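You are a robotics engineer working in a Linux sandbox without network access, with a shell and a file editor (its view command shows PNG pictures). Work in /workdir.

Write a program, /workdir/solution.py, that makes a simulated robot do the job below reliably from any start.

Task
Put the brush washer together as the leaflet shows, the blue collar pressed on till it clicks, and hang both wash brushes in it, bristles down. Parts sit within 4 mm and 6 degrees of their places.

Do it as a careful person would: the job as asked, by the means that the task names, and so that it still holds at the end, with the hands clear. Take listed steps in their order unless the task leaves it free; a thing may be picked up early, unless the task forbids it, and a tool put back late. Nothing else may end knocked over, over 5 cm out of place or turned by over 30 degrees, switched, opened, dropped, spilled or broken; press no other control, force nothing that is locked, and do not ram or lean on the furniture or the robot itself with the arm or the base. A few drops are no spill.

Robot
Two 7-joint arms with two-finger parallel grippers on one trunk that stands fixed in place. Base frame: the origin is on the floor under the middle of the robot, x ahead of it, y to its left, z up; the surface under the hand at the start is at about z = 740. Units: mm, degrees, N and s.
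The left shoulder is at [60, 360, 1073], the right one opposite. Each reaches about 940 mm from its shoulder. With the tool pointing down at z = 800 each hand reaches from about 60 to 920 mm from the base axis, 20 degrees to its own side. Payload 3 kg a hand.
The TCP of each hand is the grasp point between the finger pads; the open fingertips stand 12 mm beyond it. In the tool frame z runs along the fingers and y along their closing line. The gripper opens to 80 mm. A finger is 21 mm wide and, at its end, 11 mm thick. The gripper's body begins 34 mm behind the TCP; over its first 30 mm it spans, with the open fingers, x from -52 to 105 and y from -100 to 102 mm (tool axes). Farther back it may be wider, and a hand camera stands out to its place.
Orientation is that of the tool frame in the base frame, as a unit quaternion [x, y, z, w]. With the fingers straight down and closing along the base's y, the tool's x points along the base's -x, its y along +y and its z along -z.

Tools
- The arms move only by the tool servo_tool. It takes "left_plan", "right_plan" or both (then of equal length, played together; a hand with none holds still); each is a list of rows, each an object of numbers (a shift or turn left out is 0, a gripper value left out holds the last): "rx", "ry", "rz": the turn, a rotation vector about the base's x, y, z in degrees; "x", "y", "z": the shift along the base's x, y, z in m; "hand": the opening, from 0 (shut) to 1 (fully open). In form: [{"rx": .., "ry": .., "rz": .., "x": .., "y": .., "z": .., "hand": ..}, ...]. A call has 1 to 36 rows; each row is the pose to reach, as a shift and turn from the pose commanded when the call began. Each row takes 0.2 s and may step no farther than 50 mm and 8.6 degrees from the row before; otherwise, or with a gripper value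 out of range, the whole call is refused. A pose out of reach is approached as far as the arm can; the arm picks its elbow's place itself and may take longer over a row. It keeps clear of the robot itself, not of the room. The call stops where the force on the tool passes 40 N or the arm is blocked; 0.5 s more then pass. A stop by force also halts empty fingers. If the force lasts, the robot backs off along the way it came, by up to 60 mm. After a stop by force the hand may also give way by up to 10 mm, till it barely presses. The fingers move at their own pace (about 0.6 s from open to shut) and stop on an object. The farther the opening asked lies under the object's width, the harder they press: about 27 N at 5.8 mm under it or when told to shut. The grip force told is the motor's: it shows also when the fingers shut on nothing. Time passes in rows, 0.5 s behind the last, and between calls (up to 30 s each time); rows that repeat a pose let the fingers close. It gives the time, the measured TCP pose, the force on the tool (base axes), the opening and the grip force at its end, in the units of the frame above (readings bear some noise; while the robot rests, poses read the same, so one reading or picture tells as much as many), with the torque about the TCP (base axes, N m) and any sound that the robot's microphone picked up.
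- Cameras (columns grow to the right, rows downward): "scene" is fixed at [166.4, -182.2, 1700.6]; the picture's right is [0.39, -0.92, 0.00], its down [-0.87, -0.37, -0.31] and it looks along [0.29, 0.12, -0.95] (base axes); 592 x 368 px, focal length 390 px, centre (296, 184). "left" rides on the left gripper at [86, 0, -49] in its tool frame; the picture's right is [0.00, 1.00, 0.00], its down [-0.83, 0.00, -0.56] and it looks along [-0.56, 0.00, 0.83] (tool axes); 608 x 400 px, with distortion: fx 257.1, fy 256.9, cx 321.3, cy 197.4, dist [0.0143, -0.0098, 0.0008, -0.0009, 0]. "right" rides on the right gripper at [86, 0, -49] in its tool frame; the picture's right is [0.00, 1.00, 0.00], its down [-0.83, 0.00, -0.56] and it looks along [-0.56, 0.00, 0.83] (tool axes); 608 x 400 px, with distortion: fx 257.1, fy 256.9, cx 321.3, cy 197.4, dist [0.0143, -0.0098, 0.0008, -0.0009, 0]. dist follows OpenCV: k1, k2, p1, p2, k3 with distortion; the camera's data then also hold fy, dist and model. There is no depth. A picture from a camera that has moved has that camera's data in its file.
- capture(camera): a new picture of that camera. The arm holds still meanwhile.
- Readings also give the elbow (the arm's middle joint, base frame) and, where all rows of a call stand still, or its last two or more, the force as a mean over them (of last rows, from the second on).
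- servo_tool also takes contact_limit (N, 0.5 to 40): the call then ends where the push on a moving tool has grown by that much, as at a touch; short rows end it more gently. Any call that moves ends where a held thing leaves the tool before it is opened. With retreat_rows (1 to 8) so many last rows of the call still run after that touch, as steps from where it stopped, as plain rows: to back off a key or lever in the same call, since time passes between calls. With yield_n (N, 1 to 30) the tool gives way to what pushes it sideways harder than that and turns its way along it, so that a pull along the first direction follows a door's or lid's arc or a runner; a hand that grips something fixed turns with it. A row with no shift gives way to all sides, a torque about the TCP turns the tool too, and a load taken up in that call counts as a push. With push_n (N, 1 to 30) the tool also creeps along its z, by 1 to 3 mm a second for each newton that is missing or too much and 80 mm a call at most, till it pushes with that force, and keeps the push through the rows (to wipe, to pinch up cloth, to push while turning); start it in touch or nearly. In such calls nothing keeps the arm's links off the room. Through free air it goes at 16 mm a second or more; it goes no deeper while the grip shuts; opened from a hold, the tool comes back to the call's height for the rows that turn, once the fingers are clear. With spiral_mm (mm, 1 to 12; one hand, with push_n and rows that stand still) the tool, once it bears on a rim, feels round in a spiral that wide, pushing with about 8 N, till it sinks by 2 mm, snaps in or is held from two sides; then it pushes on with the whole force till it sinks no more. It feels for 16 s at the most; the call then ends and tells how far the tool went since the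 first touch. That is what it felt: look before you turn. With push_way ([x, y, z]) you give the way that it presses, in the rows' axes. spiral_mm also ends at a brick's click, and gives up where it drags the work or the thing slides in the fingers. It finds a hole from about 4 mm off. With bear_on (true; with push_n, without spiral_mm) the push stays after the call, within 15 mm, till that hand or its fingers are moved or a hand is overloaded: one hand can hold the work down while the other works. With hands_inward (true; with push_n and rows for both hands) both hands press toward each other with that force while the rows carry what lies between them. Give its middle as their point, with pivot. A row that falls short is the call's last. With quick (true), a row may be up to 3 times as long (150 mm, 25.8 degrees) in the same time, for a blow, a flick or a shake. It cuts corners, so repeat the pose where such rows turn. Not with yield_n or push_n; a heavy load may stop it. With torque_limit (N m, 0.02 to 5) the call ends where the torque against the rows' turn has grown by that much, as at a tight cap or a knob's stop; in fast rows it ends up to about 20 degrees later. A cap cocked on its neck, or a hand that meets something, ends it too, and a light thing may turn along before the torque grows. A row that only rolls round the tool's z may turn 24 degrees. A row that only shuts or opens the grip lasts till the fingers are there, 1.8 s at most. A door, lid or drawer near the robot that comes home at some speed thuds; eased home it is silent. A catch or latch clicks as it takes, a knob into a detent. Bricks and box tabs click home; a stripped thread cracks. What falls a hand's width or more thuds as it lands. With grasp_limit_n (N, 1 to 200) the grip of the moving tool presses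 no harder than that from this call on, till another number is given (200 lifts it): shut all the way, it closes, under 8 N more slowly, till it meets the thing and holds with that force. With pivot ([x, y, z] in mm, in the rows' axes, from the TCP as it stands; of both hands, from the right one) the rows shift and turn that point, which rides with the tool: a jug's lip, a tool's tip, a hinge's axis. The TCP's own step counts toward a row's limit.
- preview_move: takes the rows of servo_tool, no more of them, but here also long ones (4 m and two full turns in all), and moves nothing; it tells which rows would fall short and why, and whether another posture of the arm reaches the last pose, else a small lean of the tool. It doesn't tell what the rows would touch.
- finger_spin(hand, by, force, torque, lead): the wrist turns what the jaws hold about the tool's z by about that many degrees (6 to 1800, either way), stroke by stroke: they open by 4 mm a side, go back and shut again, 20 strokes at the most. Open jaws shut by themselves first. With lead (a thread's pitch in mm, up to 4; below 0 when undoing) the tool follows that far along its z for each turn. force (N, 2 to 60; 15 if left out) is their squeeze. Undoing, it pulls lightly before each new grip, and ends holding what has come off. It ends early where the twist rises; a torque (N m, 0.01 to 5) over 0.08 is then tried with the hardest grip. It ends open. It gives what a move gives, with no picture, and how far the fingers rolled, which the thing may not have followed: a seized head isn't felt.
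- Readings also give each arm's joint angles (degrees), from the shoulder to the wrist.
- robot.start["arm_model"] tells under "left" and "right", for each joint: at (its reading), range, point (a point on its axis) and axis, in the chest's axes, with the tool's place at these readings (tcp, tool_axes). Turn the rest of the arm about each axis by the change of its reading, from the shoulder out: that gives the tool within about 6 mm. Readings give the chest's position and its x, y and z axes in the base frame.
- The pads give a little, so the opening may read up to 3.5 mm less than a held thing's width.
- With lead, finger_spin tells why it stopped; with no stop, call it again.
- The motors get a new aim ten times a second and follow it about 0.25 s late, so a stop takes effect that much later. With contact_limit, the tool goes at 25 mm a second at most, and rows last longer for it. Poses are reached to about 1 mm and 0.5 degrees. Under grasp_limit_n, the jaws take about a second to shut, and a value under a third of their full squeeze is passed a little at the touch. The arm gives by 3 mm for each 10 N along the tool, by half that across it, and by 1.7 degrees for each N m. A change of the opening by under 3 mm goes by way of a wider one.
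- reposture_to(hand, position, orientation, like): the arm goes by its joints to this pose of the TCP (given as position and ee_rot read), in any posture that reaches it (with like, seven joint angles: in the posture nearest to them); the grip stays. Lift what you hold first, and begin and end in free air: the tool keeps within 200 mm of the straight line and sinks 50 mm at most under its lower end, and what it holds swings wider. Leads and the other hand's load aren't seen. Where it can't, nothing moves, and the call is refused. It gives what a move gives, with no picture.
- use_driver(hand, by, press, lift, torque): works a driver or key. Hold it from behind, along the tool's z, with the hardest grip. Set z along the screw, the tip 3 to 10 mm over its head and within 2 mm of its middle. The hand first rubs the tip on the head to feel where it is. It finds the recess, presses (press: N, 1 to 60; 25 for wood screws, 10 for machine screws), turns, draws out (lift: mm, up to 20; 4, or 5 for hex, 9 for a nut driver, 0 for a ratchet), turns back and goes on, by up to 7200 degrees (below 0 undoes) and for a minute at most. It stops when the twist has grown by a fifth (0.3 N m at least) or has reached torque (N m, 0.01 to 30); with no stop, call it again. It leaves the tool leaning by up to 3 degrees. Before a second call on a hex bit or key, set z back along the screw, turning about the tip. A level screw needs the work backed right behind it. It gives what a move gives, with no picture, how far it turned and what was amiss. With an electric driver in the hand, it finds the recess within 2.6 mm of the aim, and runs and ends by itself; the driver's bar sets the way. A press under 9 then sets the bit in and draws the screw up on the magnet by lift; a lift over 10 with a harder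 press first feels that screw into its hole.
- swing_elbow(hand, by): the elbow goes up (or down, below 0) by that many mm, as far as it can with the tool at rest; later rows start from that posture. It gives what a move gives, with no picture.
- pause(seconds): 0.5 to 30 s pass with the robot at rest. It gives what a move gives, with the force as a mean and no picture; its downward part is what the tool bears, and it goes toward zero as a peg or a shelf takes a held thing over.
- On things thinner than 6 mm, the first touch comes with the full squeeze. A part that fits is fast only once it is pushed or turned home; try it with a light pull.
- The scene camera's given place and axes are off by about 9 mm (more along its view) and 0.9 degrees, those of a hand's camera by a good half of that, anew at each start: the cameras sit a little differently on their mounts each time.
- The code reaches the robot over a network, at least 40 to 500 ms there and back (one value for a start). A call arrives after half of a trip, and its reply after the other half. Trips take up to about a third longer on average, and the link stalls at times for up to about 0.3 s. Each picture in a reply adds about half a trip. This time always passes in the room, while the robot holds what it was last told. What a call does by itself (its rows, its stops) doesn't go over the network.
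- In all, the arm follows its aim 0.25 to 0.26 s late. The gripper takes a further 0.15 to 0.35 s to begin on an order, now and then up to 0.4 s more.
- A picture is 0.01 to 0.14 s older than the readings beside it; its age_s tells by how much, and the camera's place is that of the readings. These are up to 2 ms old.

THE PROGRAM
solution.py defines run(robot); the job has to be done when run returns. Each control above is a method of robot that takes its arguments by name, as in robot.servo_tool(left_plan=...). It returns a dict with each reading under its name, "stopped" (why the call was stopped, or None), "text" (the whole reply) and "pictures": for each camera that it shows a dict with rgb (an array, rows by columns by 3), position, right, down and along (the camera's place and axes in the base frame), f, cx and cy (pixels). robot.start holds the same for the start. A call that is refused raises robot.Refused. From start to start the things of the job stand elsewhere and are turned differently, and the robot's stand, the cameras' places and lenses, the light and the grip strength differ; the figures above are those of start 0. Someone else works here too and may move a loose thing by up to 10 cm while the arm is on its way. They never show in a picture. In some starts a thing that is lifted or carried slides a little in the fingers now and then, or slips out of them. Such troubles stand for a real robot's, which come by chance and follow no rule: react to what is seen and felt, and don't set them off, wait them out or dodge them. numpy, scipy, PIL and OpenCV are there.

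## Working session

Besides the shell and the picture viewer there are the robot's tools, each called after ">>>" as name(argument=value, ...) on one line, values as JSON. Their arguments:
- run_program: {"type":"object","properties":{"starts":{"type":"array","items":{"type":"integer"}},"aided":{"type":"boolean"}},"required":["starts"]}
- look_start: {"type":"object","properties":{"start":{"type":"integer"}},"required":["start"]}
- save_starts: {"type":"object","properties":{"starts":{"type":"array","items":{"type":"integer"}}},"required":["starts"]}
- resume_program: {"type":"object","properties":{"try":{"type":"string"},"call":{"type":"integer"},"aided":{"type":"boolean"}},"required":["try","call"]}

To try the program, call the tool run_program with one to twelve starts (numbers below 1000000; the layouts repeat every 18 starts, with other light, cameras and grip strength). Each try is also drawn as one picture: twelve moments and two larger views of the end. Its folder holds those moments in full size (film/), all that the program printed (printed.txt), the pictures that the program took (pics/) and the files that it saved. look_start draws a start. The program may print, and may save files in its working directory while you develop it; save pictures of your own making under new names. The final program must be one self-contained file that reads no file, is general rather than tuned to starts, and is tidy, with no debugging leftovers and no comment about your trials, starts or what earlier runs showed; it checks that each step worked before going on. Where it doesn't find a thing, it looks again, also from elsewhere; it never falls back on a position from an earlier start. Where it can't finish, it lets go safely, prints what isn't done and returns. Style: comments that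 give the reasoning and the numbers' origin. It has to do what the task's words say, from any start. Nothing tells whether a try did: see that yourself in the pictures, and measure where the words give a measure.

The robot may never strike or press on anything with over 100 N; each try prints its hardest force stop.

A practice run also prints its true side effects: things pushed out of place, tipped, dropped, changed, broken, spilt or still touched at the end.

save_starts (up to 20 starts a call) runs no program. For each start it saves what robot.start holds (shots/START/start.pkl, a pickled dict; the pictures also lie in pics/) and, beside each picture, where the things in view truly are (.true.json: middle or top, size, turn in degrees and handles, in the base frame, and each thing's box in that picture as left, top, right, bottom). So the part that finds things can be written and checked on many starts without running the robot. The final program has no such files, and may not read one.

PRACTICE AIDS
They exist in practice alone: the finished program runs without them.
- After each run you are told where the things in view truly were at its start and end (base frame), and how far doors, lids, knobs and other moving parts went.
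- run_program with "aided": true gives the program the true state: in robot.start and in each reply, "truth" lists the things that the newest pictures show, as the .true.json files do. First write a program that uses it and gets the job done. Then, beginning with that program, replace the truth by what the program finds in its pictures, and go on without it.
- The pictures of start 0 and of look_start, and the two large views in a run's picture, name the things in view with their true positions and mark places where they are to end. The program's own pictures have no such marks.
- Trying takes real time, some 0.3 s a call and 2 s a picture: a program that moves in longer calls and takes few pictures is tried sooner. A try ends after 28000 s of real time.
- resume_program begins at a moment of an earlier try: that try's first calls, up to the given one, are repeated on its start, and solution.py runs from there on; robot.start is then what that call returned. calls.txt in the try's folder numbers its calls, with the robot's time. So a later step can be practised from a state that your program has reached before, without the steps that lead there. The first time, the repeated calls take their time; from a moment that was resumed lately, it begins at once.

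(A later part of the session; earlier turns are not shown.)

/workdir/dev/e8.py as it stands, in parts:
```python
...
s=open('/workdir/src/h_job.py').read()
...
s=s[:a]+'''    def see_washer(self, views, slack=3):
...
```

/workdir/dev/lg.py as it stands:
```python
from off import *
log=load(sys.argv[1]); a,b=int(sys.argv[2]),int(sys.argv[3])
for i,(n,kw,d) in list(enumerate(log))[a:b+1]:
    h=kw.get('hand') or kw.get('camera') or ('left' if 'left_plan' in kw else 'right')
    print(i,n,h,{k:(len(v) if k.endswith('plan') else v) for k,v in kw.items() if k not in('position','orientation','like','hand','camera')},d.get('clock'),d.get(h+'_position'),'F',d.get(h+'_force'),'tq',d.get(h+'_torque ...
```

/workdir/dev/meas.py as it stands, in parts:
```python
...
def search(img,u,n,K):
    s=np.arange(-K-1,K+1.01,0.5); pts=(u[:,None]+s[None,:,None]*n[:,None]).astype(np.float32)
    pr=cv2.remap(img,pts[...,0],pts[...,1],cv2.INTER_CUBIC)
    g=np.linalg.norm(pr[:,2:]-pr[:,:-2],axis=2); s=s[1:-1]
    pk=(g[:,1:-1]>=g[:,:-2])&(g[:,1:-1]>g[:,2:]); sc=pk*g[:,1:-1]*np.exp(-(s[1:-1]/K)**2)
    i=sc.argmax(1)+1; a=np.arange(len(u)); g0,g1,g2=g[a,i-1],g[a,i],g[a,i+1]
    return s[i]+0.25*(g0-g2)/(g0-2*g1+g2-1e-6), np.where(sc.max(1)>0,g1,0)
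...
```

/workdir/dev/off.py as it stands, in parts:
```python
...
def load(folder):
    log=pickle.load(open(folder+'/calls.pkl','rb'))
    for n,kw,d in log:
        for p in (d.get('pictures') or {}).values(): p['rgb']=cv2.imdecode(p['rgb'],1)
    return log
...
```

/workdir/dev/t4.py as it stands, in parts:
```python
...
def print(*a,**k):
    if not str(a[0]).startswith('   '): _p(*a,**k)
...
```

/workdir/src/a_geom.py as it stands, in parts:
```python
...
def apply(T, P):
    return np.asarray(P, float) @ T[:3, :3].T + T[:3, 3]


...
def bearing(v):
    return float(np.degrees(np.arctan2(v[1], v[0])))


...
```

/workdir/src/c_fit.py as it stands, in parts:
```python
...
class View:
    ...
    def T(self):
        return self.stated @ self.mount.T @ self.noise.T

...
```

>>> run_program(starts=[54,57,60,63,65,67])

```text
start 54: the program ran to its end; ended at 957 s after 477 calls; force stops 0; side effects: none; picture: runs/032_start54/film.png
truly, at the start (base frame, mm): washer pot middle [480.0, -82.0, 789.0], turned 158.0 degrees; scrub sieve middle [403.0, 193.0, 783.0], turned -23.0 degrees; square post middle [595.0, -62.0, 764.0], turned 101.0 degrees; brush hanger middle [627.0, -254.0, 764.0], turned -46.0 degrees; green wash brush middle [435.0, -262.0, 765.0], turned -90.0 degrees; yellow wash brush middle [435.0, -197.0, 765.0], turned -90.0 degrees; splash collar middle [566.0, 155.0, 763.0], turned -107.0 degrees; brush washer board middle [485.0, -66.0, 753.0], turned -90.0 degrees
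truly, at the end (base frame, mm): washer pot middle [470.0, -78.0, 789.0], turned 155.0 degrees; scrub sieve middle [480.0, -83.0, 805.0], turned -20.0 degrees; square post middle [546.0, 115.0, 756.0], turned 96.0 degrees; brush hanger middle [627.0, -254.0, 764.0], turned -46.0 degrees; green wash brush middle [435.0, -262.0, 765.0], turned -90.0 degrees; yellow wash brush middle [436.0, -197.0, 765.0], turned -90.0 degrees; splash collar middle [481.0, -83.0, 832.0], turned -142.0 degrees
no way to overturn
post: the pot is not where it was
post: the post has slipped out of the fingers
post: the post has slipped out of the fingers
post: the post does not go in
post: the post does not go in
post: the post does not go in
post: the post does not go in
post: the post does not go in
Not done: post, hanger, yellow, green, last look.
calls 478 pictures 199 real 1530 cpu 140

start 57: the program ran to its end; ended at 477 s after 219 calls; force stops 0; side effects: none; picture: runs/032_start57/film.png
truly, at the start (base frame, mm): washer pot middle [657.0, 103.0, 789.0], turned 98.0 degrees; scrub sieve middle [493.0, 206.0, 789.0], turned -163.0 degrees; square post middle [764.0, 120.0, 764.0], turned 101.0 degrees; brush hanger middle [605.0, -189.0, 753.0], turned -28.0 degrees; green wash brush middle [601.0, -78.0, 765.0], turned -91.0 degrees; yellow wash brush middle [603.0, -13.0, 765.0], turned -91.0 degrees; splash collar middle [789.0, 361.0, 760.0], turned -77.0 degrees; brush washer board middle [654.0, 117.0, 753.0], turned -91.0 degrees
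truly, at the end (base frame, mm): washer pot middle [657.0, 103.0, 789.0], turned 98.0 degrees; scrub sieve middle [658.0, 91.0, 805.0], turned 77.0 degrees; square post middle [650.0, 152.0, 831.0], turned -82.0 degrees; brush hanger middle [656.0, 111.0, 886.0], turned 98.0 degrees; green wash brush middle [661.0, 73.0, 878.0], turned 175.0 degrees; yellow wash brush middle [657.0, 108.0, 879.0], turned 173.0 degrees; splash collar middle [658.0, 92.0, 832.0], turned -98.0 degrees
no way to overturn
hanger: the hanger has slipped out of the fingers
hanger: the hanger has slipped out of the fingers
hanger: the hanger has slipped out of the fingers
The brush washer is put together, with both brushes in it.
calls 220 pictures 90 real 604 cpu 105

start 60: the program ran to its end; ended at 513 s after 235 calls; force stops 0; side effects: none; picture: runs/032_start60/film.png
truly, at the start (base frame, mm): washer pot middle [561.0, 23.0, 789.0], turned 12.0 degrees; scrub sieve middle [569.0, 201.0, 793.0], turned 66.0 degrees; square post middle [765.0, -5.0, 764.0], turned -19.0 degrees; brush hanger middle [578.0, -301.0, 753.0], turned 49.0 degrees; green wash brush middle [606.0, -205.0, 765.0], turned -90.0 degrees; yellow wash brush middle [606.0, -140.0, 765.0], turned -90.0 degrees; splash collar middle [783.0, 214.0, 762.0], turned 104.0 degrees; brush washer board middle [655.0, -10.0, 753.0], turned -90.0 degrees
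truly, at the end (base frame, mm): washer pot middle [561.0, 22.0, 789.0], turned 12.0 degrees; scrub sieve middle [550.0, 20.0, 805.0], turned 47.0 degrees; square post middle [609.0, 33.0, 831.0], turned 102.0 degrees; brush hanger middle [569.0, 24.0, 886.0], turned 12.0 degrees; green wash brush middle [533.0, 16.0, 878.0], turned 52.0 degrees; yellow wash brush middle [566.0, 24.0, 879.0], turned -11.0 degrees; splash collar middle [550.0, 20.0, 832.0], turned 52.0 degrees
no way to overturn
The brush washer is put together, with both brushes in it.
calls 236 pictures 102 real 664 cpu 100

start 63: the program ran to its end; ended at 494 s after 176 calls; force stops 0; side effects: none; picture: runs/032_start63/film.png
truly, at the start (base frame, mm): washer pot middle [463.0, 98.0, 789.0], turned -101.0 degrees; scrub sieve middle [417.0, 266.0, 793.0], turned 145.0 degrees; square post middle [662.0, 68.0, 764.0], turned -20.0 degrees; brush hanger middle [597.0, 83.0, 764.0], turned 43.0 degrees; green wash brush middle [500.0, -131.0, 765.0], turned -91.0 degrees; yellow wash brush middle [501.0, -66.0, 765.0], turned -91.0 degrees; splash collar middle [621.0, 309.0, 763.0], turned 50.0 degrees; brush washer board middle [552.0, 64.0, 753.0], turned -91.0 degrees; brush washer leaflet middle [871.0, 30.0, 873.0], turned -84.0 degrees
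truly, at the end (base frame, mm): washer pot middle [463.0, 98.0, 789.0], turned -101.0 degrees; scrub sieve middle [464.0, 110.0, 805.0], turned 145.0 degrees; square post middle [454.0, 50.0, 831.0], turned 79.0 degrees; brush hanger middle [462.0, 90.0, 886.0], turned -101.0 degrees; green wash brush middle [469.0, 128.0, 878.0], turned -25.0 degrees; yellow wash brush middle [463.0, 93.0, 879.0], turned -26.0 degrees; splash collar middle [465.0, 109.0, 832.0], turned 0.0 degrees
no way to overturn
The brush washer is put together, with both brushes in it.
calls 177 pictures 73 real 558 cpu 92

start 65: the program ran to its end; ended at 421 s after 190 calls; force stops 0; side effects: none; picture: runs/032_start65/film.png
truly, at the start (base frame, mm): washer pot middle [569.0, -43.0, 789.0], turned 85.0 degrees; scrub sieve middle [400.0, 134.0, 789.0], turned -42.0 degrees; square post middle [663.0, -6.0, 764.0], turned 120.0 degrees; brush hanger middle [661.0, -262.0, 762.0], turned -36.0 degrees; green wash brush middle [497.0, -201.0, 765.0], turned -92.0 degrees; yellow wash brush middle [499.0, -136.0, 765.0], turned -92.0 degrees; splash collar middle [677.0, 240.0, 761.0], turned -25.0 degrees; brush washer board middle [553.0, -8.0, 753.0], turned -92.0 degrees
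truly, at the end (base frame, mm): washer pot middle [569.0, -43.0, 789.0], turned 85.0 degrees; scrub sieve middle [569.0, -54.0, 805.0], turned -69.0 degrees; square post middle [574.0, 6.0, 831.0], turned -96.0 degrees; brush hanger middle [570.0, -35.0, 886.0], turned 84.0 degrees; green wash brush middle [567.0, -72.0, 878.0], turned 177.0 degrees; yellow wash brush middle [571.0, -38.0, 879.0], turned -175.0 degrees; splash collar middle [568.0, -54.0, 832.0], turned -70.0 degrees
no way to overturn
The brush washer is put together, with both brushes in it.
calls 191 pictures 80 real 551 cpu 103

start 67: the program ran to its end; ended at 500 s after 203 calls; force stops 0; side effects: none; picture: runs/032_start67/film.png
truly, at the start (base frame, mm): washer pot middle [442.0, 88.0, 789.0], turned 86.0 degrees; scrub sieve middle [383.0, 250.0, 790.0], turned -95.0 degrees; square post middle [658.0, 82.0, 764.0], turned -16.0 degrees; brush hanger middle [636.0, -188.0, 753.0], turned 2.0 degrees; green wash brush middle [504.0, -123.0, 765.0], turned -88.0 degrees; yellow wash brush middle [502.0, -59.0, 765.0], turned -88.0 degrees; splash collar middle [690.0, 306.0, 760.0], turned 108.0 degrees; brush washer leaflet middle [888.0, 28.0, 873.0], turned -90.0 degrees; brush washer board middle [548.0, 74.0, 753.0], turned -88.0 degrees
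truly, at the end (base frame, mm): washer pot middle [441.0, 88.0, 789.0], turned 86.0 degrees; scrub sieve middle [441.0, 75.0, 805.0], turned -62.0 degrees; square post middle [445.0, 136.0, 831.0], turned -94.0 degrees; brush hanger middle [442.0, 96.0, 886.0], turned 86.0 degrees; green wash brush middle [440.0, 58.0, 878.0], turned -169.0 degrees; yellow wash brush middle [441.0, 92.0, 879.0], turned -107.0 degrees; splash collar middle [440.0, 76.0, 832.0], turned 83.0 degrees
no way to overturn
The brush washer is put together, with both brushes in it.
calls 204 pictures 82 real 630 cpu 111
```

```bash
cd /workdir && grep -v "follow" runs/032_start54/log.txt | sed -n '42,125p' | cut -c1-215
```

```text
   plan post left cost 5.5 grip at [  7.  -0. 120.] along [-0.84  0.   -0.54] x [ 0.54 -0.   -0.84]
   there post 0.71 moved 1.7 [-0.32  0.57 -1.58  0.38  0.02  0.  ]
   there post 0.61 moved 1.2 [-1.18 -0.06  0.13  0.19  0.78 -0.  ]
   gap 9.0 miss [-0.6   0.21 -0.28 -0.25  0.81  0.41] [ 0.07  0.14 -0.17]
   watcher [  58.56 -225.18   95.5 ] jaw [ 0.93 -0.37 -0.01] [  20.4    2.2   -7.1  145.2   50.4   46.4 -131.8]
   held post score 0.71 pot 0.58 slid [-0.53  0.52 -0.67 -0.15  0.33  0.17] off [-0.07  0.08 73.76  0.15 -0.43  0.05] [0.81 0.63 0.   0.59]
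-- call 91 clock 190.6 cpu 53 ['sieve', 'collar']
   held post score 0.66 pot 0.57 slid [-0.11  0.25  0.36 -0.02 -0.2   0.05] off [ 0.44 -1.04 41.03 -0.38  0.16  0.13] [0.83 0.53 0.11 0.57]
   held post score 0.63 pot 0.60 slid [-0.5  -0.   -0.3  -0.04  0.22  0.05] off [ 1.   -0.16 37.35 -0.03 -0.35 -0.08] [0.78 0.53 0.25 0.56]
   held post score 0.64 pot 0.56 slid [-0.32  0.01  0.63  0.06  0.34 -0.08] off [-0.62 -0.08 37.    0.01 -0.15  0.04] [0.83 0.5  0.26 0.54]
   hover h 36.8 off [ 0.04 -0.14  0.    0.01 -0.15  0.04] F [ 0.03 -0.16 -0.63] tq [ 0.   -0.01 -0.02] gap 9.0 {}
   lowered h 34.0 off [ 0.98 -0.36  0.    0.03 -0.29  0.02] F [0.7 1.5 0.1] tq [ 0.05 -0.06  0.03] gap 9.0 {'stopped in row 2 (left hand)': "the force on the tool changed by as much as was asked; the commanded pose 
   held post score 0.68 pot 0.56 slid [ 0.26 -0.14 -1.55  0.02 -1.04 -0.03] off [-2.03  1.29 42.43  0.05  1.19 -0.14] [0.81 0.55 0.06 0.57]
   held post score 0.63 pot 0.56 slid [ 1.78  0.09  1.67 -0.05  0.09  0.06] off [-0.44 -1.12 33.77 -0.04  0.06  0.14] [0.79 0.54 0.33 0.53]
   held post score 0.63 pot 0.59 slid [-1.08 -0.08  0.35  0.01  1.3  -0.01] off [ 1.93  0.21 37.65 -0.03 -1.24  0.15] [0.8  0.5  0.3  0.56]
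   hover h 37.5 off [ 0.86  0.16 -0.   -0.01 -0.2   0.03] F [-0.01 -0.31 -0.08] tq [-0.02  0.01 -0.02] gap 9.0 {}
   lowered h 33.4 off [ 1.04  1.31 -0.   -0.01 -0.2   0.03] F [-0.1  0.   0.5] tq [ 0.07  0.02 -0.02] gap 9.0 {'stopped in row 2 (left hand)': "the force on the tool changed by as much as was asked; the commanded po
   spiral h 32.3 off [ 1.19  0.78 -0.    0.44  0.48 -0.28] F [0.22 0.17 7.62] tq [-0.11  0.27 -0.01] gap 9.0 {'the left tool went since the first touch': [1.7, 1.2, -1.0]}
   after spiral h 32.4 off [ 3.69  0.02 -0.    0.06 -0.01 -0.11] F [0.6 0.2 0.5] tq [ 0.01 -0.03 -0.02] gap 9.0 {'stopped in row 2 (left hand)': "the force on the tool changed by as much as was asked; the commanded 
   held post score 0.67 pot 0.62 slid [-0.12  0.16 -0.23  0.07 -2.58 -0.08] off [-1.69  0.02 33.07  0.16  2.57 -0.08] [0.8  0.57 0.57 0.56]
   held post score 0.68 pot 0.60 slid [ 0.16  0.03 -0.36 -0.05  0.33  0.05] off [ 1.37  0.   41.03  0.12 -0.55 -0.07] [0.83 0.55 0.28 0.57]
   held post score 0.65 pot 0.59 slid [-0.38 -0.16  0.4   0.03  0.17 -0.03] off [ 0.14 -1.33 36.46 -0.39 -0.17 -0.02] [0.8  0.54 0.4  0.56]
   held post score 0.63 pot 0.61 slid [ 0.17  0.03 -0.1   0.01 -0.2  -0.  ] off [-0.41  0.65 37.11  0.11  0.13 -0.06] [0.83 0.47 0.43 0.58]
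   hover h 37.0 off [ 0.72  0.77 -0.    0.11  0.13 -0.06] F [-0.24 -0.31 -0.29] tq [-0.01  0.    0.02] gap 9.0 {}
   lowered h 32.4 off [ 0.68 -0.12 -0.    0.04 -0.07  0.08] F [-0.2  0.1 -0.4] tq [ 0.04 -0.07  0.03] gap 9.0 {'stopped in row 2 (left hand)': "the force on the tool changed by as much as was asked; the commanded po
   spiral h -1.5 off [ 1.26  7.5  -0.   -0.67  0.87 -2.52] F [0.06 0.2  6.47] tq [-0.38 -0.06  0.02] gap 9.1 {'the left tool went since the first touch': [-6.9, 5.5, -0.8]}
   after spiral h -1.1 off [ 3.76  9.81 -0.   -0.34  0.35 -2.65] F [ 2.1 -2.6  1.7] tq [-0.1  -0.07 -0.02] gap 9.1 {}
post: the pot is not where it was
!! setback at call 135 [('left', 'post', 9.1, array([428.6, -49.1, 883.8])), ('right', None, 79.8, array([ 467. , -194.2,  901.4]))] {'pot'}
-- call 136 clock 270.6 cpu 59 ['sieve', 'collar']
      heard thud, thud
      lost: stopped in row 14 (left hand): the held thing left the tool; the commanded pose is now the measured one 0.0 [ 448.5  187.2 1036.9] {'heard': 'thud, thud', 'stopped in row 14 (left hand)': 'the held thing
post: the post has slipped out of the fingers
!! setback at call 137 [('left', None, 0.0, array([ 448.5,  187.2, 1036.9])), ('right', None, 79.8, array([ 467. , -194.2,  901.4]))] {'pot', 'post'}
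-- call 138 clock 277.4 cpu 60 ['sieve', 'collar']
   spot washer 0.65 [481.56 -82.49 747.48]
   spot post 0.74 (array([435.35,  28.02, 755.01]), array([-0.86,  0.51,  0.01]))
   seated post [ 27.88 -80.3  -71.46] tilt 89.6
   plan post left cost 9.0 grip at [ 12.5   0.  112. ] along [-1.    0.   -0.09] x [-0.09  0.    1.  ]
   there post 0.81 moved 1.4 [ 1.16  0.11  0.78 -0.21 -0.71 -0.  ]
   there post 0.76 moved 1.6 [-0.17  0.33  0.98  0.22  0.6  -0.  ]
   gap 8.7 miss [ 0.02 -0.6   0.25 -0.07  0.06 -0.1 ] [-0.23 -0.22 -0.09]
      lost: stopped in row 9 (left hand): the held thing left the tool; the commanded pose is now the measured one 0.0 [423.2  48.9 874.2] {'stopped in row 9 (left hand)': 'the held thing left the tool; the commande
post: the post has slipped out of the fingers
!! setback at call 161 [('left', None, 0.0, array([423.2,  48.9, 874.2])), ('right', None, 79.8, array([ 291.4, -558.6, 1089.3]))] {'post'}
-- call 162 clock 339.0 cpu 73 ['sieve', 'collar']
   spot post 0.81 (array([443.37,  53.62, 755.3 ]), array([-0.93,  0.36, -0.  ]))
   seated post [  31.54 -106.88  -71.18] tilt 90.1
   plan post right cost 8.9 grip at [12.5  0.  86. ] along [-1.    0.   -0.09] x [-0.09  0.    1.  ]
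   there post 0.63 moved 0.9 [ 0.62  0.71  0.07  0.07 -0.16  0.  ]
   there post 0.78 moved 2.7 [ 0.22 -0.05  1.76 -0.04  0.78  0.01]
   gap 8.7 miss [-0.66 -0.05  0.89  0.03 -0.11  0.15] [ 0.13 -0.02 -0.07]
   watcher [238.88 138.99 113.51] jaw [-0.43 -0.9  -0.  ] [  17.3   33.1    8.5   95.1   23.4   73.7 -135.7]
   held post score 0.68 pot 0.54 slid [-0.76 -0.14  1.79 -0.01 -0.49 -0.07] off [-4.93 -5.76 73.3   0.03 -0.72  0.31] [0.5  0.74 0.   0.59]
-- call 182 clock 393.3 cpu 87 ['sieve', 'collar']
   held post score 0.67 pot 0.54 slid [-0.49 -0.09  0.86  0.   -0.15  0.05] off [-1.08 -0.15 40.31 -0.14  0.03  0.33] [0.47 0.71 0.   0.55]
   held post score 0.65 pot 0.54 slid [-0.    0.01 -0.75 -0.    0.07 -0.12] off [ 0.38  0.48 37.69  0.08  0.11 -0.11] [0.47 0.69 0.   0.54]
   hover h 37.7 off [ 0.18  0.34 -0.    0.05  0.27 -0.11] F [-0.24 -0.59  3.96] tq [-0.04 -0.02  0.02] gap 8.7 {}
   lowered h 37.6 off [ 0.59  0.13 -0.   -0.02  0.18 -0.01] F [ 0.1 -0.7  0.8] tq [-0.01 -0.01  0.03] gap 8.7 {'stopped in row 2 (right hand)': "the force on the tool changed by as much as was asked; the commanded p
   held post score 0.71 pot 0.56 slid [ 0.02  0.04  0.02  0.01 -0.32  0.14] off [ 0.7  -0.97 41.12 -0.11 -0.71 -0.07] [0.49 0.76 0.   0.55]
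   held post score 0.63 pot 0.54 slid [-0.   -0.07 -0.08 -0.01 -0.11 -0.08] off [ 0.96  0.75 37.58  0.28 -0.    0.03] [0.5  0.68 0.   0.54]
   held post score 0.66 pot 0.55 slid [0.17 0.11 0.08 0.   0.09 0.03] off [ 0.2   0.12 37.75  0.27  0.   -0.05] [0.55 0.7  0.   0.55]
   hover h 38.0 off [-0.47 -0.67  0.   -0.08  0.09 -0.06] F [-1.83 -0.75  7.2 ] tq [-0.11  0.05 -0.02] gap 8.7 {}
   lowered h 37.9 off [-0.08 -0.88  0.   -0.22 -0.02 -0.05] F [-1.1  0.  -0.1] tq [0.03 0.   0.01] gap 8.7 {'stopped in row 1 (right hand)': "the force on the tool changed by as much as was asked; the commanded pose
   spiral h 37.5 off [ 0.61 -0.9  -0.    0.13  0.56  0.28] F [-0.18 -0.22  7.55] tq [-0.2  -0.05 -0.04] gap 8.7 {'the right tool went since the first touch': [-1.3, 1.7, -0.5]}
   after spiral h 37.2 off [ 2.25 -1.24 -0.   -0.19  0.15  0.35] F [-0.2 -0.9  0.5] tq [0.   0.04 0.  ] gap 8.7 {'stopped in row 2 (right hand)': "the force on the tool changed by as much as was asked; the commanded
   held post score 0.70 pot 0.55 slid [ 0.54 -0.16 -0.04 -0.    0.18 -0.11] off [ 1.99 -1.25 37.78 -0.08  0.33  0.38] [0.51 0.77 0.   0.56]
   held post score 0.66 pot 0.55 slid [-0.17 -0.08  0.03  0.01 -0.04  0.13] off [-0.55 -0.47 40.58 -0.17  0.21 -0.12] [0.51 0.67 0.   0.55]
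   hover h 37.6 off [ 0.26 -0.63 -0.   -0.22 -0.3  -0.12] F [0.32 0.04 0.58] tq [-0.02  0.02 -0.01] gap 8.7 {}
   lowered h 37.6 off [ 0.31 -0.5  -0.   -0.22 -0.3  -0.12] F [ 1.  -0.3  0. ] tq [-0.01 -0.01  0.01] gap 8.7 {'stopped in row 1 (right hand)': "the force on the tool changed by as much as was asked; the commanded p
   spiral h 37.2 off [ 2.88 -2.95 -0.   -0.13 -0.36 -0.06] F [-0.23 -0.19  7.57] tq [-0.03  0.15 -0.01] gap 8.7 {'the right tool went since the first touch': [-1.1, 3.2, -0.5]}
   after spiral h 37.3 off [ 0.86 -3.24 -0.   -0.22 -0.3  -0.12] F [-0.1 -0.3  0.4] tq [0.03 0.02 0.01] gap 8.7 {'stopped in row 2 (right hand)': "the force on the tool changed by as much as was asked; the commanded
   held post score 0.68 pot 0.53 slid [-0.55 -0.1  -0.11  0.    4.37  0.01] off [-5.58 -3.28 37.97 -0.22  4.08 -0.11] [0.66 0.74 0.   0.54]
   held post score 0.69 pot 0.55 slid [ 0.13  0.2  -0.16 -0.03  0.17 -0.11] off [-0.24  1.15 41.33  0.1   0.37  0.06] [0.62 0.71 0.05 0.54]
   held post score 0.66 pot 0.55 slid [-0.01  0.13 -0.16  0.04 -0.17  0.21] off [ 0.35  0.02 37.74 -0.03 -0.11 -0.11] [0.71 0.68 0.01 0.55]
   hover h 37.7 off [ 0.41 -0.06 -0.    0.04 -0.1  -0.03] F [-1.   -0.76  6.83] tq [-0.11 -0.01 -0.01] gap 8.7 {}
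   lowered h 37.7 off [ 1.19 -0.56 -0.   -0.08 -0.29 -0.04] F [-0.1 -0.3  1.3] tq [-0.02 -0.01  0.03] gap 8.7 {'stopped in row 2 (right hand)': "the force on the tool changed by as much as was asked; the commanded p
   spiral h 37.2 off [ 3.26 -5.68 -0.   -0.01 -0.27  0.05] F [-0.22 -0.27  7.56] tq [-0.04  0.08 -0.03] gap 8.7 {'the right tool went since the first touch': [0.7, 5.7, -0.3]}
   after spiral h 37.1 off [ 1.52 -5.82 -0.   -0.1  -0.22 -0.05] F [ 0.3 -0.2  1.7] tq [ 0.02 -0.01 -0.02] gap 8.7 {'stopped in row 2 (right hand)': "the force on the tool changed by as much as was asked; the comman
   held post score 0.74 pot 0.53 slid [ 0.59 -0.15  0.34 -0.03  0.2  -0.14] off [ 0.82 -5.77 37.69  0.04 -0.02 -0.12] [0.72 0.75 0.01 0.55]
post: the post does not go in
!! setback at call 232 [('left', None, 79.4, array([579.8,  33.3, 915.3])), ('right', 'post', 8.7, array([409.4, -49. , 886. ]))] set()
-- call 233 clock 393.3 cpu 92 ['sieve', 'collar']
   watcher [238.97 140.56 113.34] jaw [-0.44 -0.9  -0.  ] [  18.3   32.4    7.8   96.3   24.1   73.3 -135.9]
```

```bash
cd /workdir/dev && head -5 ../runs/032_start54/log.txt | cut -c1-260; grep -n "held\|hover\|lowered\|pressed\|in place\|seated" ../runs/032_start54/log.txt | head -16 | cut -c1-190; python lg.py ../runs/032_start54 84 137 | cut -c1-200 | grep -v capture | sed -n '1,12p;22,40p'; python - <<'E'
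from off import *
for n in (24,35,47,58,91):
    for f in glob.glob('../runs/032_start54/state_*.pkl'):
        pass
for f in sorted(glob.glob('../runs/032_start54/state_*.pkl'),key=lambda s:int(s.split('_')[-1][:-4]))[1:11]:
    S=pickle.load(open(f,'rb')); T=S['things']['pot']; print(S['n'],T[:3,3],'%.2f'%bearing(T[:3,0]),T[:3,2]*57,apply(T,(61,0,47.5)))
E
```

```text
-- call 0 clock 0.0 cpu 1 []
      follow left [ 69.  14. -16. 129. -18.  29.  69.] [ 41.  14.  12. 128. -30.  32.  78.] (0.39348545571084353, 0.23291778445306152) False
      follow right [ 49.  -1. -26. 150.  42.  26. -94.] [ 17.  -1.   5. 150.  44.  26. -96.] (2.847457517731773, 0.3758425035053146) False
calibrated 0.66 [array([-1.68,  1.48, -5.5 ,  0.35,  0.39, -0.11]), array([ 3.35, -0.75,  0.55,  0.1 , -0.07,  0.2 ])] [490.57 -87.01 751.23] [485.69 -67.37 750.15]
   spot collar 0.78 (array([566.28, 155.06, 762.72]), array([0.01, 0.01, 1.  ]))
18:   held sieve score 0.72 pot 0.71 slid [-0.45 -0.45  0.22  0.1  -0.35 -0.  ] off [ -0.51  -0.83 104.59  -0.32  -0.45  -0.  ] [0.74 0.68 0.7  0.68]
20:   held sieve score 0.67 pot 0.68 slid [ 0.38 -0.18 -0.15  0.14  0.01  0.  ] off [ 1.38 -0.75 71.03  0.11 -0.4   0.  ] [0.74 0.64 0.65 0.68]
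21:   held sieve score 0.68 pot 0.69 slid [-0.02  0.04  0.21 -0.14  0.09 -0.  ] off [ 0.38  0.54 67.83  0.16  0.16 -0.  ] [0.76 0.63 0.66 0.68]
22:   hover h 67.8 off [-0.01 -0.39  0.   -0.26  0.16  0.  ] F [-0.03 -0.15 -0.59] tq [-0.01  0.02  0.  ] gap 11.7 {}
23:   lowered h 0.9 off [-0.65  0.69  0.    0.12 -0.09  0.  ] F [0.7 0.2 0.5] tq [-0.03  0.03 -0.01] gap 11.7 {'stopped in row 6 (right hand)': "the force on the tool changed by as much as w
24:   in place sieve 0.59
25:   seated sieve [0.3  1.01 0.54] tilt 0.1
34:   held collar score 0.73 pot 0.68 slid [ 0.3   0.73  0.29 -0.38 -0.53  0.01] off [ 0.91  0.12 47.17  0.54 -0.53  0.  ] [0.75 0.78 0.66 0.62]
36:   held collar score 0.70 pot 0.61 slid [-0.38 -0.02  0.08  0.22  0.17  0.  ] off [-1.63  1.08 15.89 -0.19  0.12  0.  ] [0.79 0.77 0.61 0.58]
37:   held collar score 0.74 pot 0.61 slid [ 0.28  0.17  0.1  -0.1   0.2  -0.  ] off [-0.86 -0.43 10.59 -0.09  0.32  0.  ] [0.8  0.78 0.59 0.56]
38:   held collar score 0.75 pot 0.62 slid [-0.13 -0.18  0.15 -0.02 -0.06  0.  ] off [ 0.2  -0.5  10.33 -0.14 -0.25 -0.  ] [0.8  0.76 0.63 0.56]
39:   hover h 11.0 off [ 0.21  0.36  0.    0.21  0.06 -0.  ] F [ 0.11  0.21 -0.22] tq [-0.01  0.01 -0.02] gap 57.7 {}
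41:   lowered h -0.1 off [ 0.01 -0.34  0.    0.08 -0.13  0.  ] F [-0.1 -0.2 -0.7] tq [-0.04  0.12 -0.04] gap 57.7 {'heard': 'snap', 'stopped in row 4 (left hand)': "the force on the tool cha
42:   held collar score 0.70 pot 0.60 slid [-0.08  0.02 -0.26 -0.02 -0.18 -0.  ] off [ 0.11  0.05  0.2   0.1  -0.3   0.  ] [0.78 0.77 0.57 0.52]
43:   in place collar 0.74
44:   seated collar [-0.04 -0.02  0.12] tilt 0.3
85 servo_tool left {'left_plan': 4} 179.6 [594.8, -8.5, 771.1] F [0.1, -0.7, -0.3] tq [0.0, -0.01, -0.02] gap 9.0  
86 servo_tool left {'left_plan': 7, 'contact_limit': 10} 183.0 [595.2, -9.0, 831.7] F [-0.1, -0.5, -0.5] tq [0.03, 0.02, -0.01] gap 9.0  
87 servo_tool left {'left_plan': 23} 188.6 [495.7, -53.7, 990.5] F [-0.3, -0.2, -0.8] tq [0.0, 0.0, 0.0] gap 9.0  
88 servo_tool left {'left_plan': 7} 190.6 [436.0, -59.3, 958.4] F [-0.2, 0.0, -0.7] tq [-0.01, -0.01, -0.01] gap 9.0  
89 servo_tool right {'right_plan': 18} 196.8 [467.0, -194.2, 901.4] F [-1.1, 0.2, -0.3] tq [-0.01, 0.05, 0.01] gap 79.8  
92 servo_tool left {'left_plan': 6, 'contact_limit': 6} 199.7 [436.6, -57.4, 925.7] F [0.9, 0.1, 0.1] tq [-0.02, 0.02, -0.01] gap 9.0  
95 servo_tool left {'left_plan': 3, 'contact_limit': 6} 201.3 [436.3, -57.5, 921.5] F [0.2, 0.0, 0.2] tq [-0.02, -0.01, -0.04] gap 9.0  
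98 servo_tool left {'left_plan': 3, 'contact_limit': 6} 203.0 [436.1, -57.9, 921.2] F [-0.8, 0.4, 0.2] tq [-0.01, 0.01, 0.0] gap 9.0  
101 servo_tool left {'left_plan': 3, 'contact_limit': 6} 204.7 [436.4, -57.3, 921.0] F [0.0, -0.1, -0.4] tq [0.0, -0.01, -0.02] gap 9.0  
102 servo_tool left {'left_plan': 6, 'contact_limit': 5} 205.8 [436.9, -56.8, 918.2] F [0.7, 1.5, 0.1] tq [0.05, -0.06, 0.03] gap 9.0 stopped in row 2 (left hand): the force on the tool changed by as 
103 servo_tool left {'left_plan': 3, 'contact_limit': 6} 207.0 [435.1, -57.8, 925.8] F [1.4, 0.0, -0.3] tq [0.0, -0.02, 0.01] gap 9.0  
106 servo_tool left {'left_plan': 3, 'contact_limit': 6} 209.3 [436.8, -58.6, 919.7] F [0.3, 0.5, -0.3] tq [0.0, -0.01, -0.01] gap 9.0  
126 servo_tool left {'left_plan': 3, 'contact_limit': 6} 239.8 [435.9, -57.1, 922.0] F [-0.4, 0.5, -0.7] tq [0.02, 0.0, 0.02] gap 9.0  
129 servo_tool left {'left_plan': 3, 'contact_limit': 6} 241.5 [436.2, -56.0, 921.9] F [-0.4, -0.2, -0.6] tq [-0.01, 0.0, 0.02] gap 9.0  
130 servo_tool left {'left_plan': 6, 'contact_limit': 5} 242.7 [436.7, -56.7, 917.3] F [-0.2, 0.1, -0.4] tq [0.04, -0.07, 0.03] gap 9.0 stopped in row 2 (left hand): the force on the tool changed by a
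131 servo_tool left {'left_plan': 3, 'push_n': 10, 'push_way': [0, 0, -1], 'spiral_mm': 4.5} 262.6 [429.6, -51.0, 883.3] F [3.9, -6.9, 7.8] tq [-0.38, -0.06, 0.02] gap 9.1  {'the left tool went since 
132 servo_tool left {'left_plan': 3} 263.8 [428.6, -49.2, 883.8] F [3.4, -1.8, -1.9] tq [-0.13, -0.08, -0.02] gap 9.1  
133 servo_tool left {'left_plan': 1, 'contact_limit': 5} 264.6 [428.6, -49.1, 883.8] F [2.1, -2.6, 1.7] tq [-0.1, -0.07, -0.02] gap 9.1  
136 servo_tool left {'left_plan': 7, 'contact_limit': 15} 270.6 [427.9, -48.3, 953.1] F [0.4, 1.1, -0.1] tq [-0.01, 0.03, 0.02] gap 9.0  
137 servo_tool left {'left_plan': 28} 274.3 [448.5, 187.2, 1036.9] F [-0.8, 0.4, 1.2] tq [-0.02, -0.04, 0.04] gap 0.0 stopped in row 14 (left hand): the held thing left the tool; the commanded pose is
24 [490.57 -87.01 751.23] 157.90 [ 0.02 -0.01 57.  ] [434.06 -64.07 798.75]
35 [490.65 -86.92 751.23] 157.91 [ 0.02 -0.01 57.  ] [434.14 -63.99 798.75]
47 [490.94 -86.97 751.23] 157.95 [ 0.02 -0.01 57.  ] [434.42 -64.07 798.75]
61 [490.65 -86.98 751.23] 158.00 [ 0.02 -0.01 57.  ] [434.1  -64.14 798.75]
78 [490.45 -87.08 751.23] 158.02 [ 0.02 -0.01 57.  ] [433.89 -64.26 798.75]
91 [490.73 -87.34 751.23] 158.15 [ 0.02 -0.01 57.  ] [434.12 -64.65 798.75]
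136 [490.67 -87.14 751.23] 157.93 [ 0.02 -0.01 57.  ] [434.16 -64.24 798.75]
138 [490.67 -87.14 751.23] 157.93 [ 0.02 -0.01 57.  ] [434.16 -64.24 798.75]
162 [481.56 -82.49 747.48] 154.79 [ 0.  0. 57.] [426.37 -56.51 794.98]
182 [475.17 -87.08 747.48] 154.41 [ 0. -0. 57.] [420.15 -60.73 794.98]
```

```bash
cd /workdir/dev && cat > t40.py <<'E'
import glob,re,sys,collections
D={'sieve':64.8,'collar':8,'post':34,'hanger':22,'yellow':99.3,'green':99.3}
S=collections.defaultdict(list)
for pat in sys.argv[1:]:
  for f in sorted(glob.glob(f'../runs/{pat}_start*/log.txt')):
    name=None; seq=[]
    for l in open(f):
        if m:=re.match(r'   held (\w+)',l): name=m[1]
        if m:=re.match(r'   (lowered|spiral|pressed) h (-?[\d.]+)',l):
            w=re.search(r"touch': \[(.*?)\]",l); seq.append(m[1][0]+'%.0f'%float(m[2])+(('('+w[1].replace(' ','')+')') if w else ''))
        if (l.startswith('   in place') or l.startswith('!!')) and seq: S[name].append((f.split('/')[2].replace('_start',':'),seq)); seq=[]
for n,rows in S.items():
    odd=[(r,s) for r,s in rows if sum(x[0]=='l' for x in s)>1]
    print(n,len(rows),'first time',len(rows)-len(odd))
    for r,s in odd[:22]: print('    ',r,' '.join(s))
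E
python t40.py 020 023 026 030 031 032
```

```text
sieve 53 first time 53
collar 51 first time 46
     023:64 l7 l7 s0(-0.1,0.0,-0.8)
     030:74 l7 l8 s0(0.3,-0.7,-6.8)
     031:56 l8 l0
     031:59 l8 l0
     032:60 l7 l0
post 54 first time 32
     020:39 l33 l-0
     020:40 l36 l2 p2
     020:42 l35 l35 s34(-1.7,0.8,-1.0) l35 s1(-0.6,1.6,-34.0)
     020:44 l37 l-1
     020:45 l33 l0
     023:56 l33 l1
     023:60 l28 p28 l28 p28 l26 p26 l28 p28
     023:60 l26 p26 l-2 l18 p-6 l-4
     023:60 l27 p27 l26 p26 l-0
     026:67 l34 l1
     026:69 l-1 l10 p10 l11 p11 l10 p10
     026:73 l34 l-0
     026:77 l35 l1
     031:54 l34 l4 p2
     031:62 l33 l34 s0(-2.0,-0.6,-34.0)
     032:54 l34 l33 s32(1.7,1.2,-1.0) l32 s-2(-6.9,5.5,-0.8)
     032:54 l38 l38 s38(-1.3,1.7,-0.5) l38 s37(-1.1,3.2,-0.5) l38 s37(0.7,5.7,-0.3)
     032:54 l38 l38 s37(-1.8,1.7,-0.7) l37 s3(4.7,2.2,-34.4) p3 l35 s1(4.6,3.3,-34.0) p1
     032:54 l38 l37 s37(-1.9,2.2,-0.2) l37 s37(-0.6,3.2,-0.4) l38 s3(5.5,3.1,-34.3) p3
     032:54 l38 l38 s38(-2.1,1.2,-0.3) l38 s4(4.3,1.8,-34.3) p4 l38 s4(6.1,2.4,-34.2) p4
     032:54 l38 l38 s38(-1.2,2.7,-0.3) l38 s38(-0.3,3.1,-0.1) l37 s37(-5.7,1.5,-0.3)
     032:60 l36 l36 s35(1.0,1.4,-0.6) l-4
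hanger 43 first time 36
     020:39 l22 l22 s0(0.7,-2.9,-21.8)
     020:40 l23 l1 p1
     020:48 l24 l2 p2
     023:56 l24 l2 p2
     023:58 l22 l0
     030:66 l23 l1
     031:65 l23 l1
yellow 43 first time 43
green 42 first time 39
     023:58 l39 l-3
     026:77 l39 l-1
     032:67 l40 l0
```

```bash
cd /workdir && grep -v follow runs/026_start69/log.txt | awk '/plan post/{p=1} p; /plan hanger/{exit}' | cut -c1-175 | head -48; echo; grep -v follow runs/032_start60/log.txt | awk '/plan post/{p=1} p; /plan hanger/{exit}' | cut -c1-165 | head -30
```

```text
   plan post right cost 5.5 grip at [-7.  0. 86.] along [ 0.84  0.   -0.54] x [-0.54  0.   -0.84]
   there post 0.56 moved 1.3 [ 0.67  0.05  0.9  -0.34 -0.14 -0.  ]
   there post 0.57 moved 0.4 [ 0.27 -0.11  0.27  0.01 -0.17  0.  ]
   gap 8.8 miss [-0.11 -0.55  0.9  -0.12  0.2  -0.24] [ 0.22 -0.09  0.08]
   watcher cost 2.7 [-268.68   71.99  112.38] jaw [-1.    0.09 -0.  ] [ 33.2   3.4  26.8 145.4 -73.3  47.3  78.2]
   held post score 0.74 pot 0.66 slid [ 1.19 -0.21 -0.18  0.    0.65  0.  ] off [-2.01 -0.9  72.66 -0.02  0.58 -0.31] [0.82 0.64 0.67 0.63]
-- call 73 clock 247.5 cpu 94 ['sieve', 'collar']
   held post score 0.73 pot 0.67 slid [ 1.69 -0.42  0.56  0.1  -0.71 -0.16] off [ 0.26  0.09 39.43  0.12 -0.52  0.07] [0.84 0.63 0.66 0.62]
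   hover h 37.7 off [-0.13 -0.41  0.   -0.07 -0.12  0.07] F [ 0.43 -0.07 -0.52] tq [-0.01  0.   -0.01] gap 8.8 {}
   lowered h -0.9 off [ 0.37 -0.37  0.   -0.07 -0.12  0.07] F [ 0.7  0.3 -0.3] tq [ 0.04  0.02 -0.03] gap 8.8 {'stopped in row 5 (right hand)': "the force on the tool changed 
   held post score 0.71 pot 0.69 slid [-11.93   0.25  -6.88  -0.05   0.93   0.08] off [-0.2  -0.02 12.78  0.03  0.81  0.12] [0.78 0.64 0.69 0.63]
   held post score 0.70 pot 0.62 slid [ 2.36 -0.06  1.16  0.03 -0.45 -0.05] off [-0.07  0.06 38.56  0.13 -0.22  0.11] [0.83 0.59 0.61 0.57]
   hover h 37.5 off [-0.09 -0.16  0.   -0.21 -0.3  -0.44] F [-0.92  0.13 -0.21] tq [0.05 0.08 0.02] gap 8.8 {}
   lowered h 10.3 off [ 0.36 -0.5   0.   -0.16 -0.3   0.14] F [-1.4 -0.2  0.7] tq [0.01 0.08 0.02] gap 8.8 {'stopped in row 4 (right hand)': "the force on the tool changed by 
   pressed h 10.3 off [ 0.41 -0.53  0.   -0.2  -0.12  0.21] F [-1.   0.   1.7] tq [-0.01  0.02 -0.01] gap 8.8 {'stopped in row 6 (right hand)': "the force on the tool changed 
   held post score 0.69 pot 0.66 slid [-2.91  0.15 -1.43 -0.09  1.02  0.14] off [-0.33 -0.19 13.39 -0.04  0.9   0.27] [0.73 0.62 0.71 0.58]
   held post score 0.67 pot 0.63 slid [ 2.44 -0.06  1.32 -0.02 -0.83  0.04] off [ 0.14 -0.02 38.65  0.27 -0.57 -0.44] [0.84 0.56 0.63 0.59]
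   hover h 36.4 off [ 0.55  0.16 -0.    0.15 -0.07  0.06] F [-0.05 -0.35 -0.68] tq [-0.05  0.    0.03] gap 8.8 {}
   lowered h 10.9 off [ 0.45  0.04 -0.    0.16 -0.21  0.06] F [ 0.7 -0.5 -0.3] tq [ 0.03  0.07 -0.01] gap 8.8 {'stopped in row 4 (right hand)': "the force on the tool changed 
   pressed h 10.8 off [ 0.45 -0.24  0.   -0.21 -0.3   0.23] F [-1.1 -1.   2. ] tq [-0.03  0.06 -0.03] gap 8.8 {'stopped in row 7 (right hand)': "the force on the tool changed 
   held post score 0.68 pot 0.67 slid [-2.37  0.07 -1.58  0.    0.42 -0.01] off [ 0.05 -0.22 13.63 -0.22  0.12  0.32] [0.75 0.59 0.71 0.59]
   held post score 0.69 pot 0.62 slid [ 2.81 -0.2   1.37  0.04 -0.33 -0.07] off [-0.   -0.08 38.56  0.34 -0.22 -0.26] [0.84 0.6  0.63 0.57]
   hover h 37.6 off [-0.08 -0.09  0.   -0.37 -0.14  0.19] F [-0.08  1.65 -0.05] tq [ 0.15 -0.02 -0.02] gap 8.8 {}
   lowered h 10.3 off [ 0.27  0.16 -0.    0.12  0.07 -0.38] F [0.4 0.1 0.2] tq [ 0.04 -0.02  0.01] gap 8.8 {'stopped in row 4 (right hand)': "the force on the tool changed by 
   pressed h 10.3 off [-0.02  0.06 -0.    0.03  0.28 -0.23] F [-0.4  0.6  0.5] tq [0.06 0.01 0.01] gap 8.8 {'stopped in row 7 (right hand)': "the force on the tool changed by 
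   held post score 0.71 pot 0.67 slid [-2.78 -0.04 -1.19  0.05  0.67 -0.07] off [-0.31 -0.1  13.25 -0.05  0.95 -0.19] [0.76 0.63 0.67 0.61]
post: the post does not go in
!! setback at call 108 [('left', None, 80.0, array([360.8,   8.5, 908.9])), ('right', 'post', 8.8, array([544.6, -15.8, 877.3]))] set()
-- call 109 clock 247.5 cpu 101 ['sieve', 'collar']
   watcher cost 3.0 [240.89 139.08 112.38] jaw [-1.    0.08  0.  ] [   3.1   42.9   11.4   83.8   36.5   72.9 -181.4]
   held post score 0.87 pot 0.70 slid [10.84  0.43  6.82  0.02 -0.39 -0.03] off [ 0.26 -0.32 61.16 -0.03 -0.49  0.39] [0.87 0.81 0.78 0.64]
-- call 116 clock 334.6 cpu 107 ['sieve', 'collar']
   held post score 0.84 pot 0.69 slid [-0.51 -0.32 -0.15  0.04  0.32 -0.07] off [-0.95  0.52 41.49  0.18  0.42 -0.21] [0.87 0.74 0.7  0.62]
   held post score 0.87 pot 0.66 slid [-0.59  0.06 -0.3  -0.05 -0.11  0.07] off [ 1.03  0.37 38.11 -0.14 -0.35 -0.36] [0.86 0.78 0.66 0.61]
   held post score 0.85 pot 0.65 slid [-0.28 -0.48 -0.07  0.05  0.02 -0.08] off [ 0.47 -0.57 37.38 -0.18 -0.26 -0.01] [0.86 0.79 0.61 0.61]
   hover h 36.3 off [-0.33 -0.52  0.    0.12  0.3   0.07] F [-0.23  0.02 -0.36] tq [-0.03 -0.02 -0.01] gap 8.8 {}
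   lowered h 1.9 off [-0.37 -0.02  0.    0.12  0.3   0.07] F [ 0.6  0.1 -0.6] tq [ 0.02 -0.07  0.  ] gap 8.8 {'stopped in row 5 (right hand)': "the force on the tool changed b
   pressed h 1.9 off [-0.26 -0.11  0.    0.12  0.3   0.07] F [0.  0.1 1.3] tq [-0.01  0.03  0.  ] gap 8.8 {'stopped in row 6 (right hand)': "the force on the tool changed by a
   held post score 0.75 pot 0.68 slid [ 0.02  0.33  0.04 -0.07  1.04  0.11] off [-1.57  0.1   1.81  0.25  1.34  0.22] [0.69 0.68 0.66 0.59]
   in place post 0.77
   seated post [ 0.06 -0.09 -0.85] tilt 0.0
-- call 134 clock 334.6 cpu 110 ['sieve', 'collar', 'post']
   plan hanger right cost 2.5 grip at [ 0.  0. 25.] along [ 0.  0. -1.] x [ 1. -0.  0.]

   plan post right cost 6.0 grip at [ -7.   0. 120.] along [ 0.84  0.   -0.54] x [-0.54  0.   -0.84]
   there post 0.72 moved 0.5 [ 0.12  0.28 -0.23  0.13  0.15 -0.  ]
   there post 0.65 moved 1.2 [ 0.15  0.37 -0.24 -0.03  0.41 -0.  ]
   gap 9.0 miss [-0.34 -0.29  0.3  -0.26  0.11 -0.07] [ 0.12  0.07 -0.11]
   watcher [115.33 200.28  92.86] jaw [-0.98 -0.21  0.  ] [  13.9   36.1   -3.4   93.    36.6   68.1 -128.1]
   held post score 0.72 pot 0.73 slid [ 0.07 -0.81 -2.63 -0.2  -0.2   0.34] off [-0.98 -1.12 75.65  0.52 -0.23 -0.12] [0.46 0.85 0.   0.72]
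-- call 94 clock 222.8 cpu 54 ['sieve', 'collar']
   held post score 0.64 pot 0.71 slid [ 0.29  0.31 -0.52 -0.03 -0.5   0.02] off [-0.79  1.01 42.21 -0.11 -0.41  0.02] [0.37 0.76 0.   0.7 ]
   held post score 0.66 pot 0.72 slid [ 0.06 -0.21  0.16  0.14 -0.16 -0.22] off [ 0.22 -1.17 36.35 -0.43 -0.09  0.27] [0.36 0.79 0.   0.69]
   held post score 0.65 pot 0.69 slid [ 0.49  0.19  0.27 -0.05  0.1   0.07] off [-0.34  0.1  36.87  0.22  0.13  0.32] [0.38 0.77 0.   0.7 ]
   hover h 36.9 off [-0.28  0.09 -0.    0.23  0.06 -0.22] F [ 0.33 -0.09 -0.28] tq [ 0.02 -0.01 -0.01] gap 9.0 {}
   lowered h 35.5 off [ 0.67  0.25  0.    0.13  0.18 -0.19] F [-0.1 -0.1  1.6] tq [-0.04 -0.03  0.02] gap 9.0 {'stopped in row 2 (right hand)': "the force on the too
   held post score 0.71 pot 0.71 slid [-0.11  0.6  -1.05  0.25 -0.55 -0.35] off [ 1.74  0.48 41.74 -0.58 -0.99 -0.36] [0.5  0.83 0.   0.71]
   held post score 0.63 pot 0.70 slid [ 0.35 -0.83  1.32 -0.37  0.59  0.52] off [-2.    1.01 36.2   0.72  0.88  0.19] [0.34 0.8  0.01 0.7 ]
   held post score 0.67 pot 0.69 slid [-0.41  0.2  -0.81  0.3  -0.42 -0.44] off [ 1.14 -1.6  37.08 -0.71 -0.4   0.31] [0.35 0.8  0.   0.69]
   hover h 37.2 off [-0.32 -0.87  0.   -0.23 -0.15 -0.37] F [ 0.07 -0.27 -0.46] tq [0.03 0.01 0.02] gap 9.0 {}
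   lowered h 36.1 off [-0.39 -0.98  0.   -0.2  -0.19 -0.27] F [ 0.3 -0.7  0.4] tq [-0.02 -0.03 -0.02] gap 9.0 {'stopped in row 1 (right hand)': "the force on the too
   spiral h 35.4 off [ 0.94 -0.69  0.    0.18 -0.34  0.21] F [0.87 0.14 7.45] tq [-0.05  0.12 -0.01] gap 9.0 {'the right tool went since the first touch': [1.0, 1.4,
   after spiral h 35.8 off [ 1.11 -1.08  0.    0.08 -0.29 -0.31] F [-0.5 -0.2  1.1] tq [-0.02 -0.04 -0.03] gap 9.0 {'stopped in row 2 (right hand)': "the force on th
   held post score 0.69 pot 0.71 slid [ 1.91 -0.09  1.58  0.    1.99  0.  ] off [-2.73 -1.21 33.22  0.09  1.7  -0.25] [0.39 0.82 0.   0.7 ]
   held post score 0.61 pot 0.72 slid [ 2.39 -0.25  1.83 -0.3   0.65  0.47] off [-1.88  1.45 38.64  0.55  0.9   0.07] [0.39 0.71 0.   0.72]
   held post score 0.66 pot 0.72 slid [ 2.04  0.08  1.48  0.01  0.34 -0.01] off [-0.97  0.06 33.35 -0.02  0.31 -0.3 ] [0.44 0.75 0.   0.71]
   held post score 0.64 pot 0.72 slid [ 2.89  0.04  1.5  -0.04 -0.59  0.09] off [ 1.25  0.53 33.59  0.13 -0.69  0.21] [0.45 0.73 0.   0.71]
   hover h 37.5 off [ 0.96  1.15 -0.   -0.01 -0.02  0.09] F [ 0.19 -0.15 -0.35] tq [-0.01 -0.03  0.  ] gap 9.0 {}
   lowered h -3.8 off [ 1.15 -0.57  0.    0.05 -0.5   0.06] F [-0.92  2.32 -0.06] tq [0.22 0.09 0.01] gap 9.0 {}
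   held post score 0.69 pot 0.76 slid [ 2.04  1.17 -1.42  0.35 -0.47 -0.59] off [-0.05 -0.18 -4.77 -0.64 -0.97 -0.06] [0.49 0.76 0.53 0.74]
   in place post 0.65
   seated post [ 0.27 -0.08 -0.87] tilt 0.4
-- call 139 clock 222.8 cpu 58 ['sieve', 'collar', 'post']
   plan hanger right cost 3.8 grip at [ 0.  0. 25.] along [ 0.  0. -1.] x [-0. -1.  0.]
```

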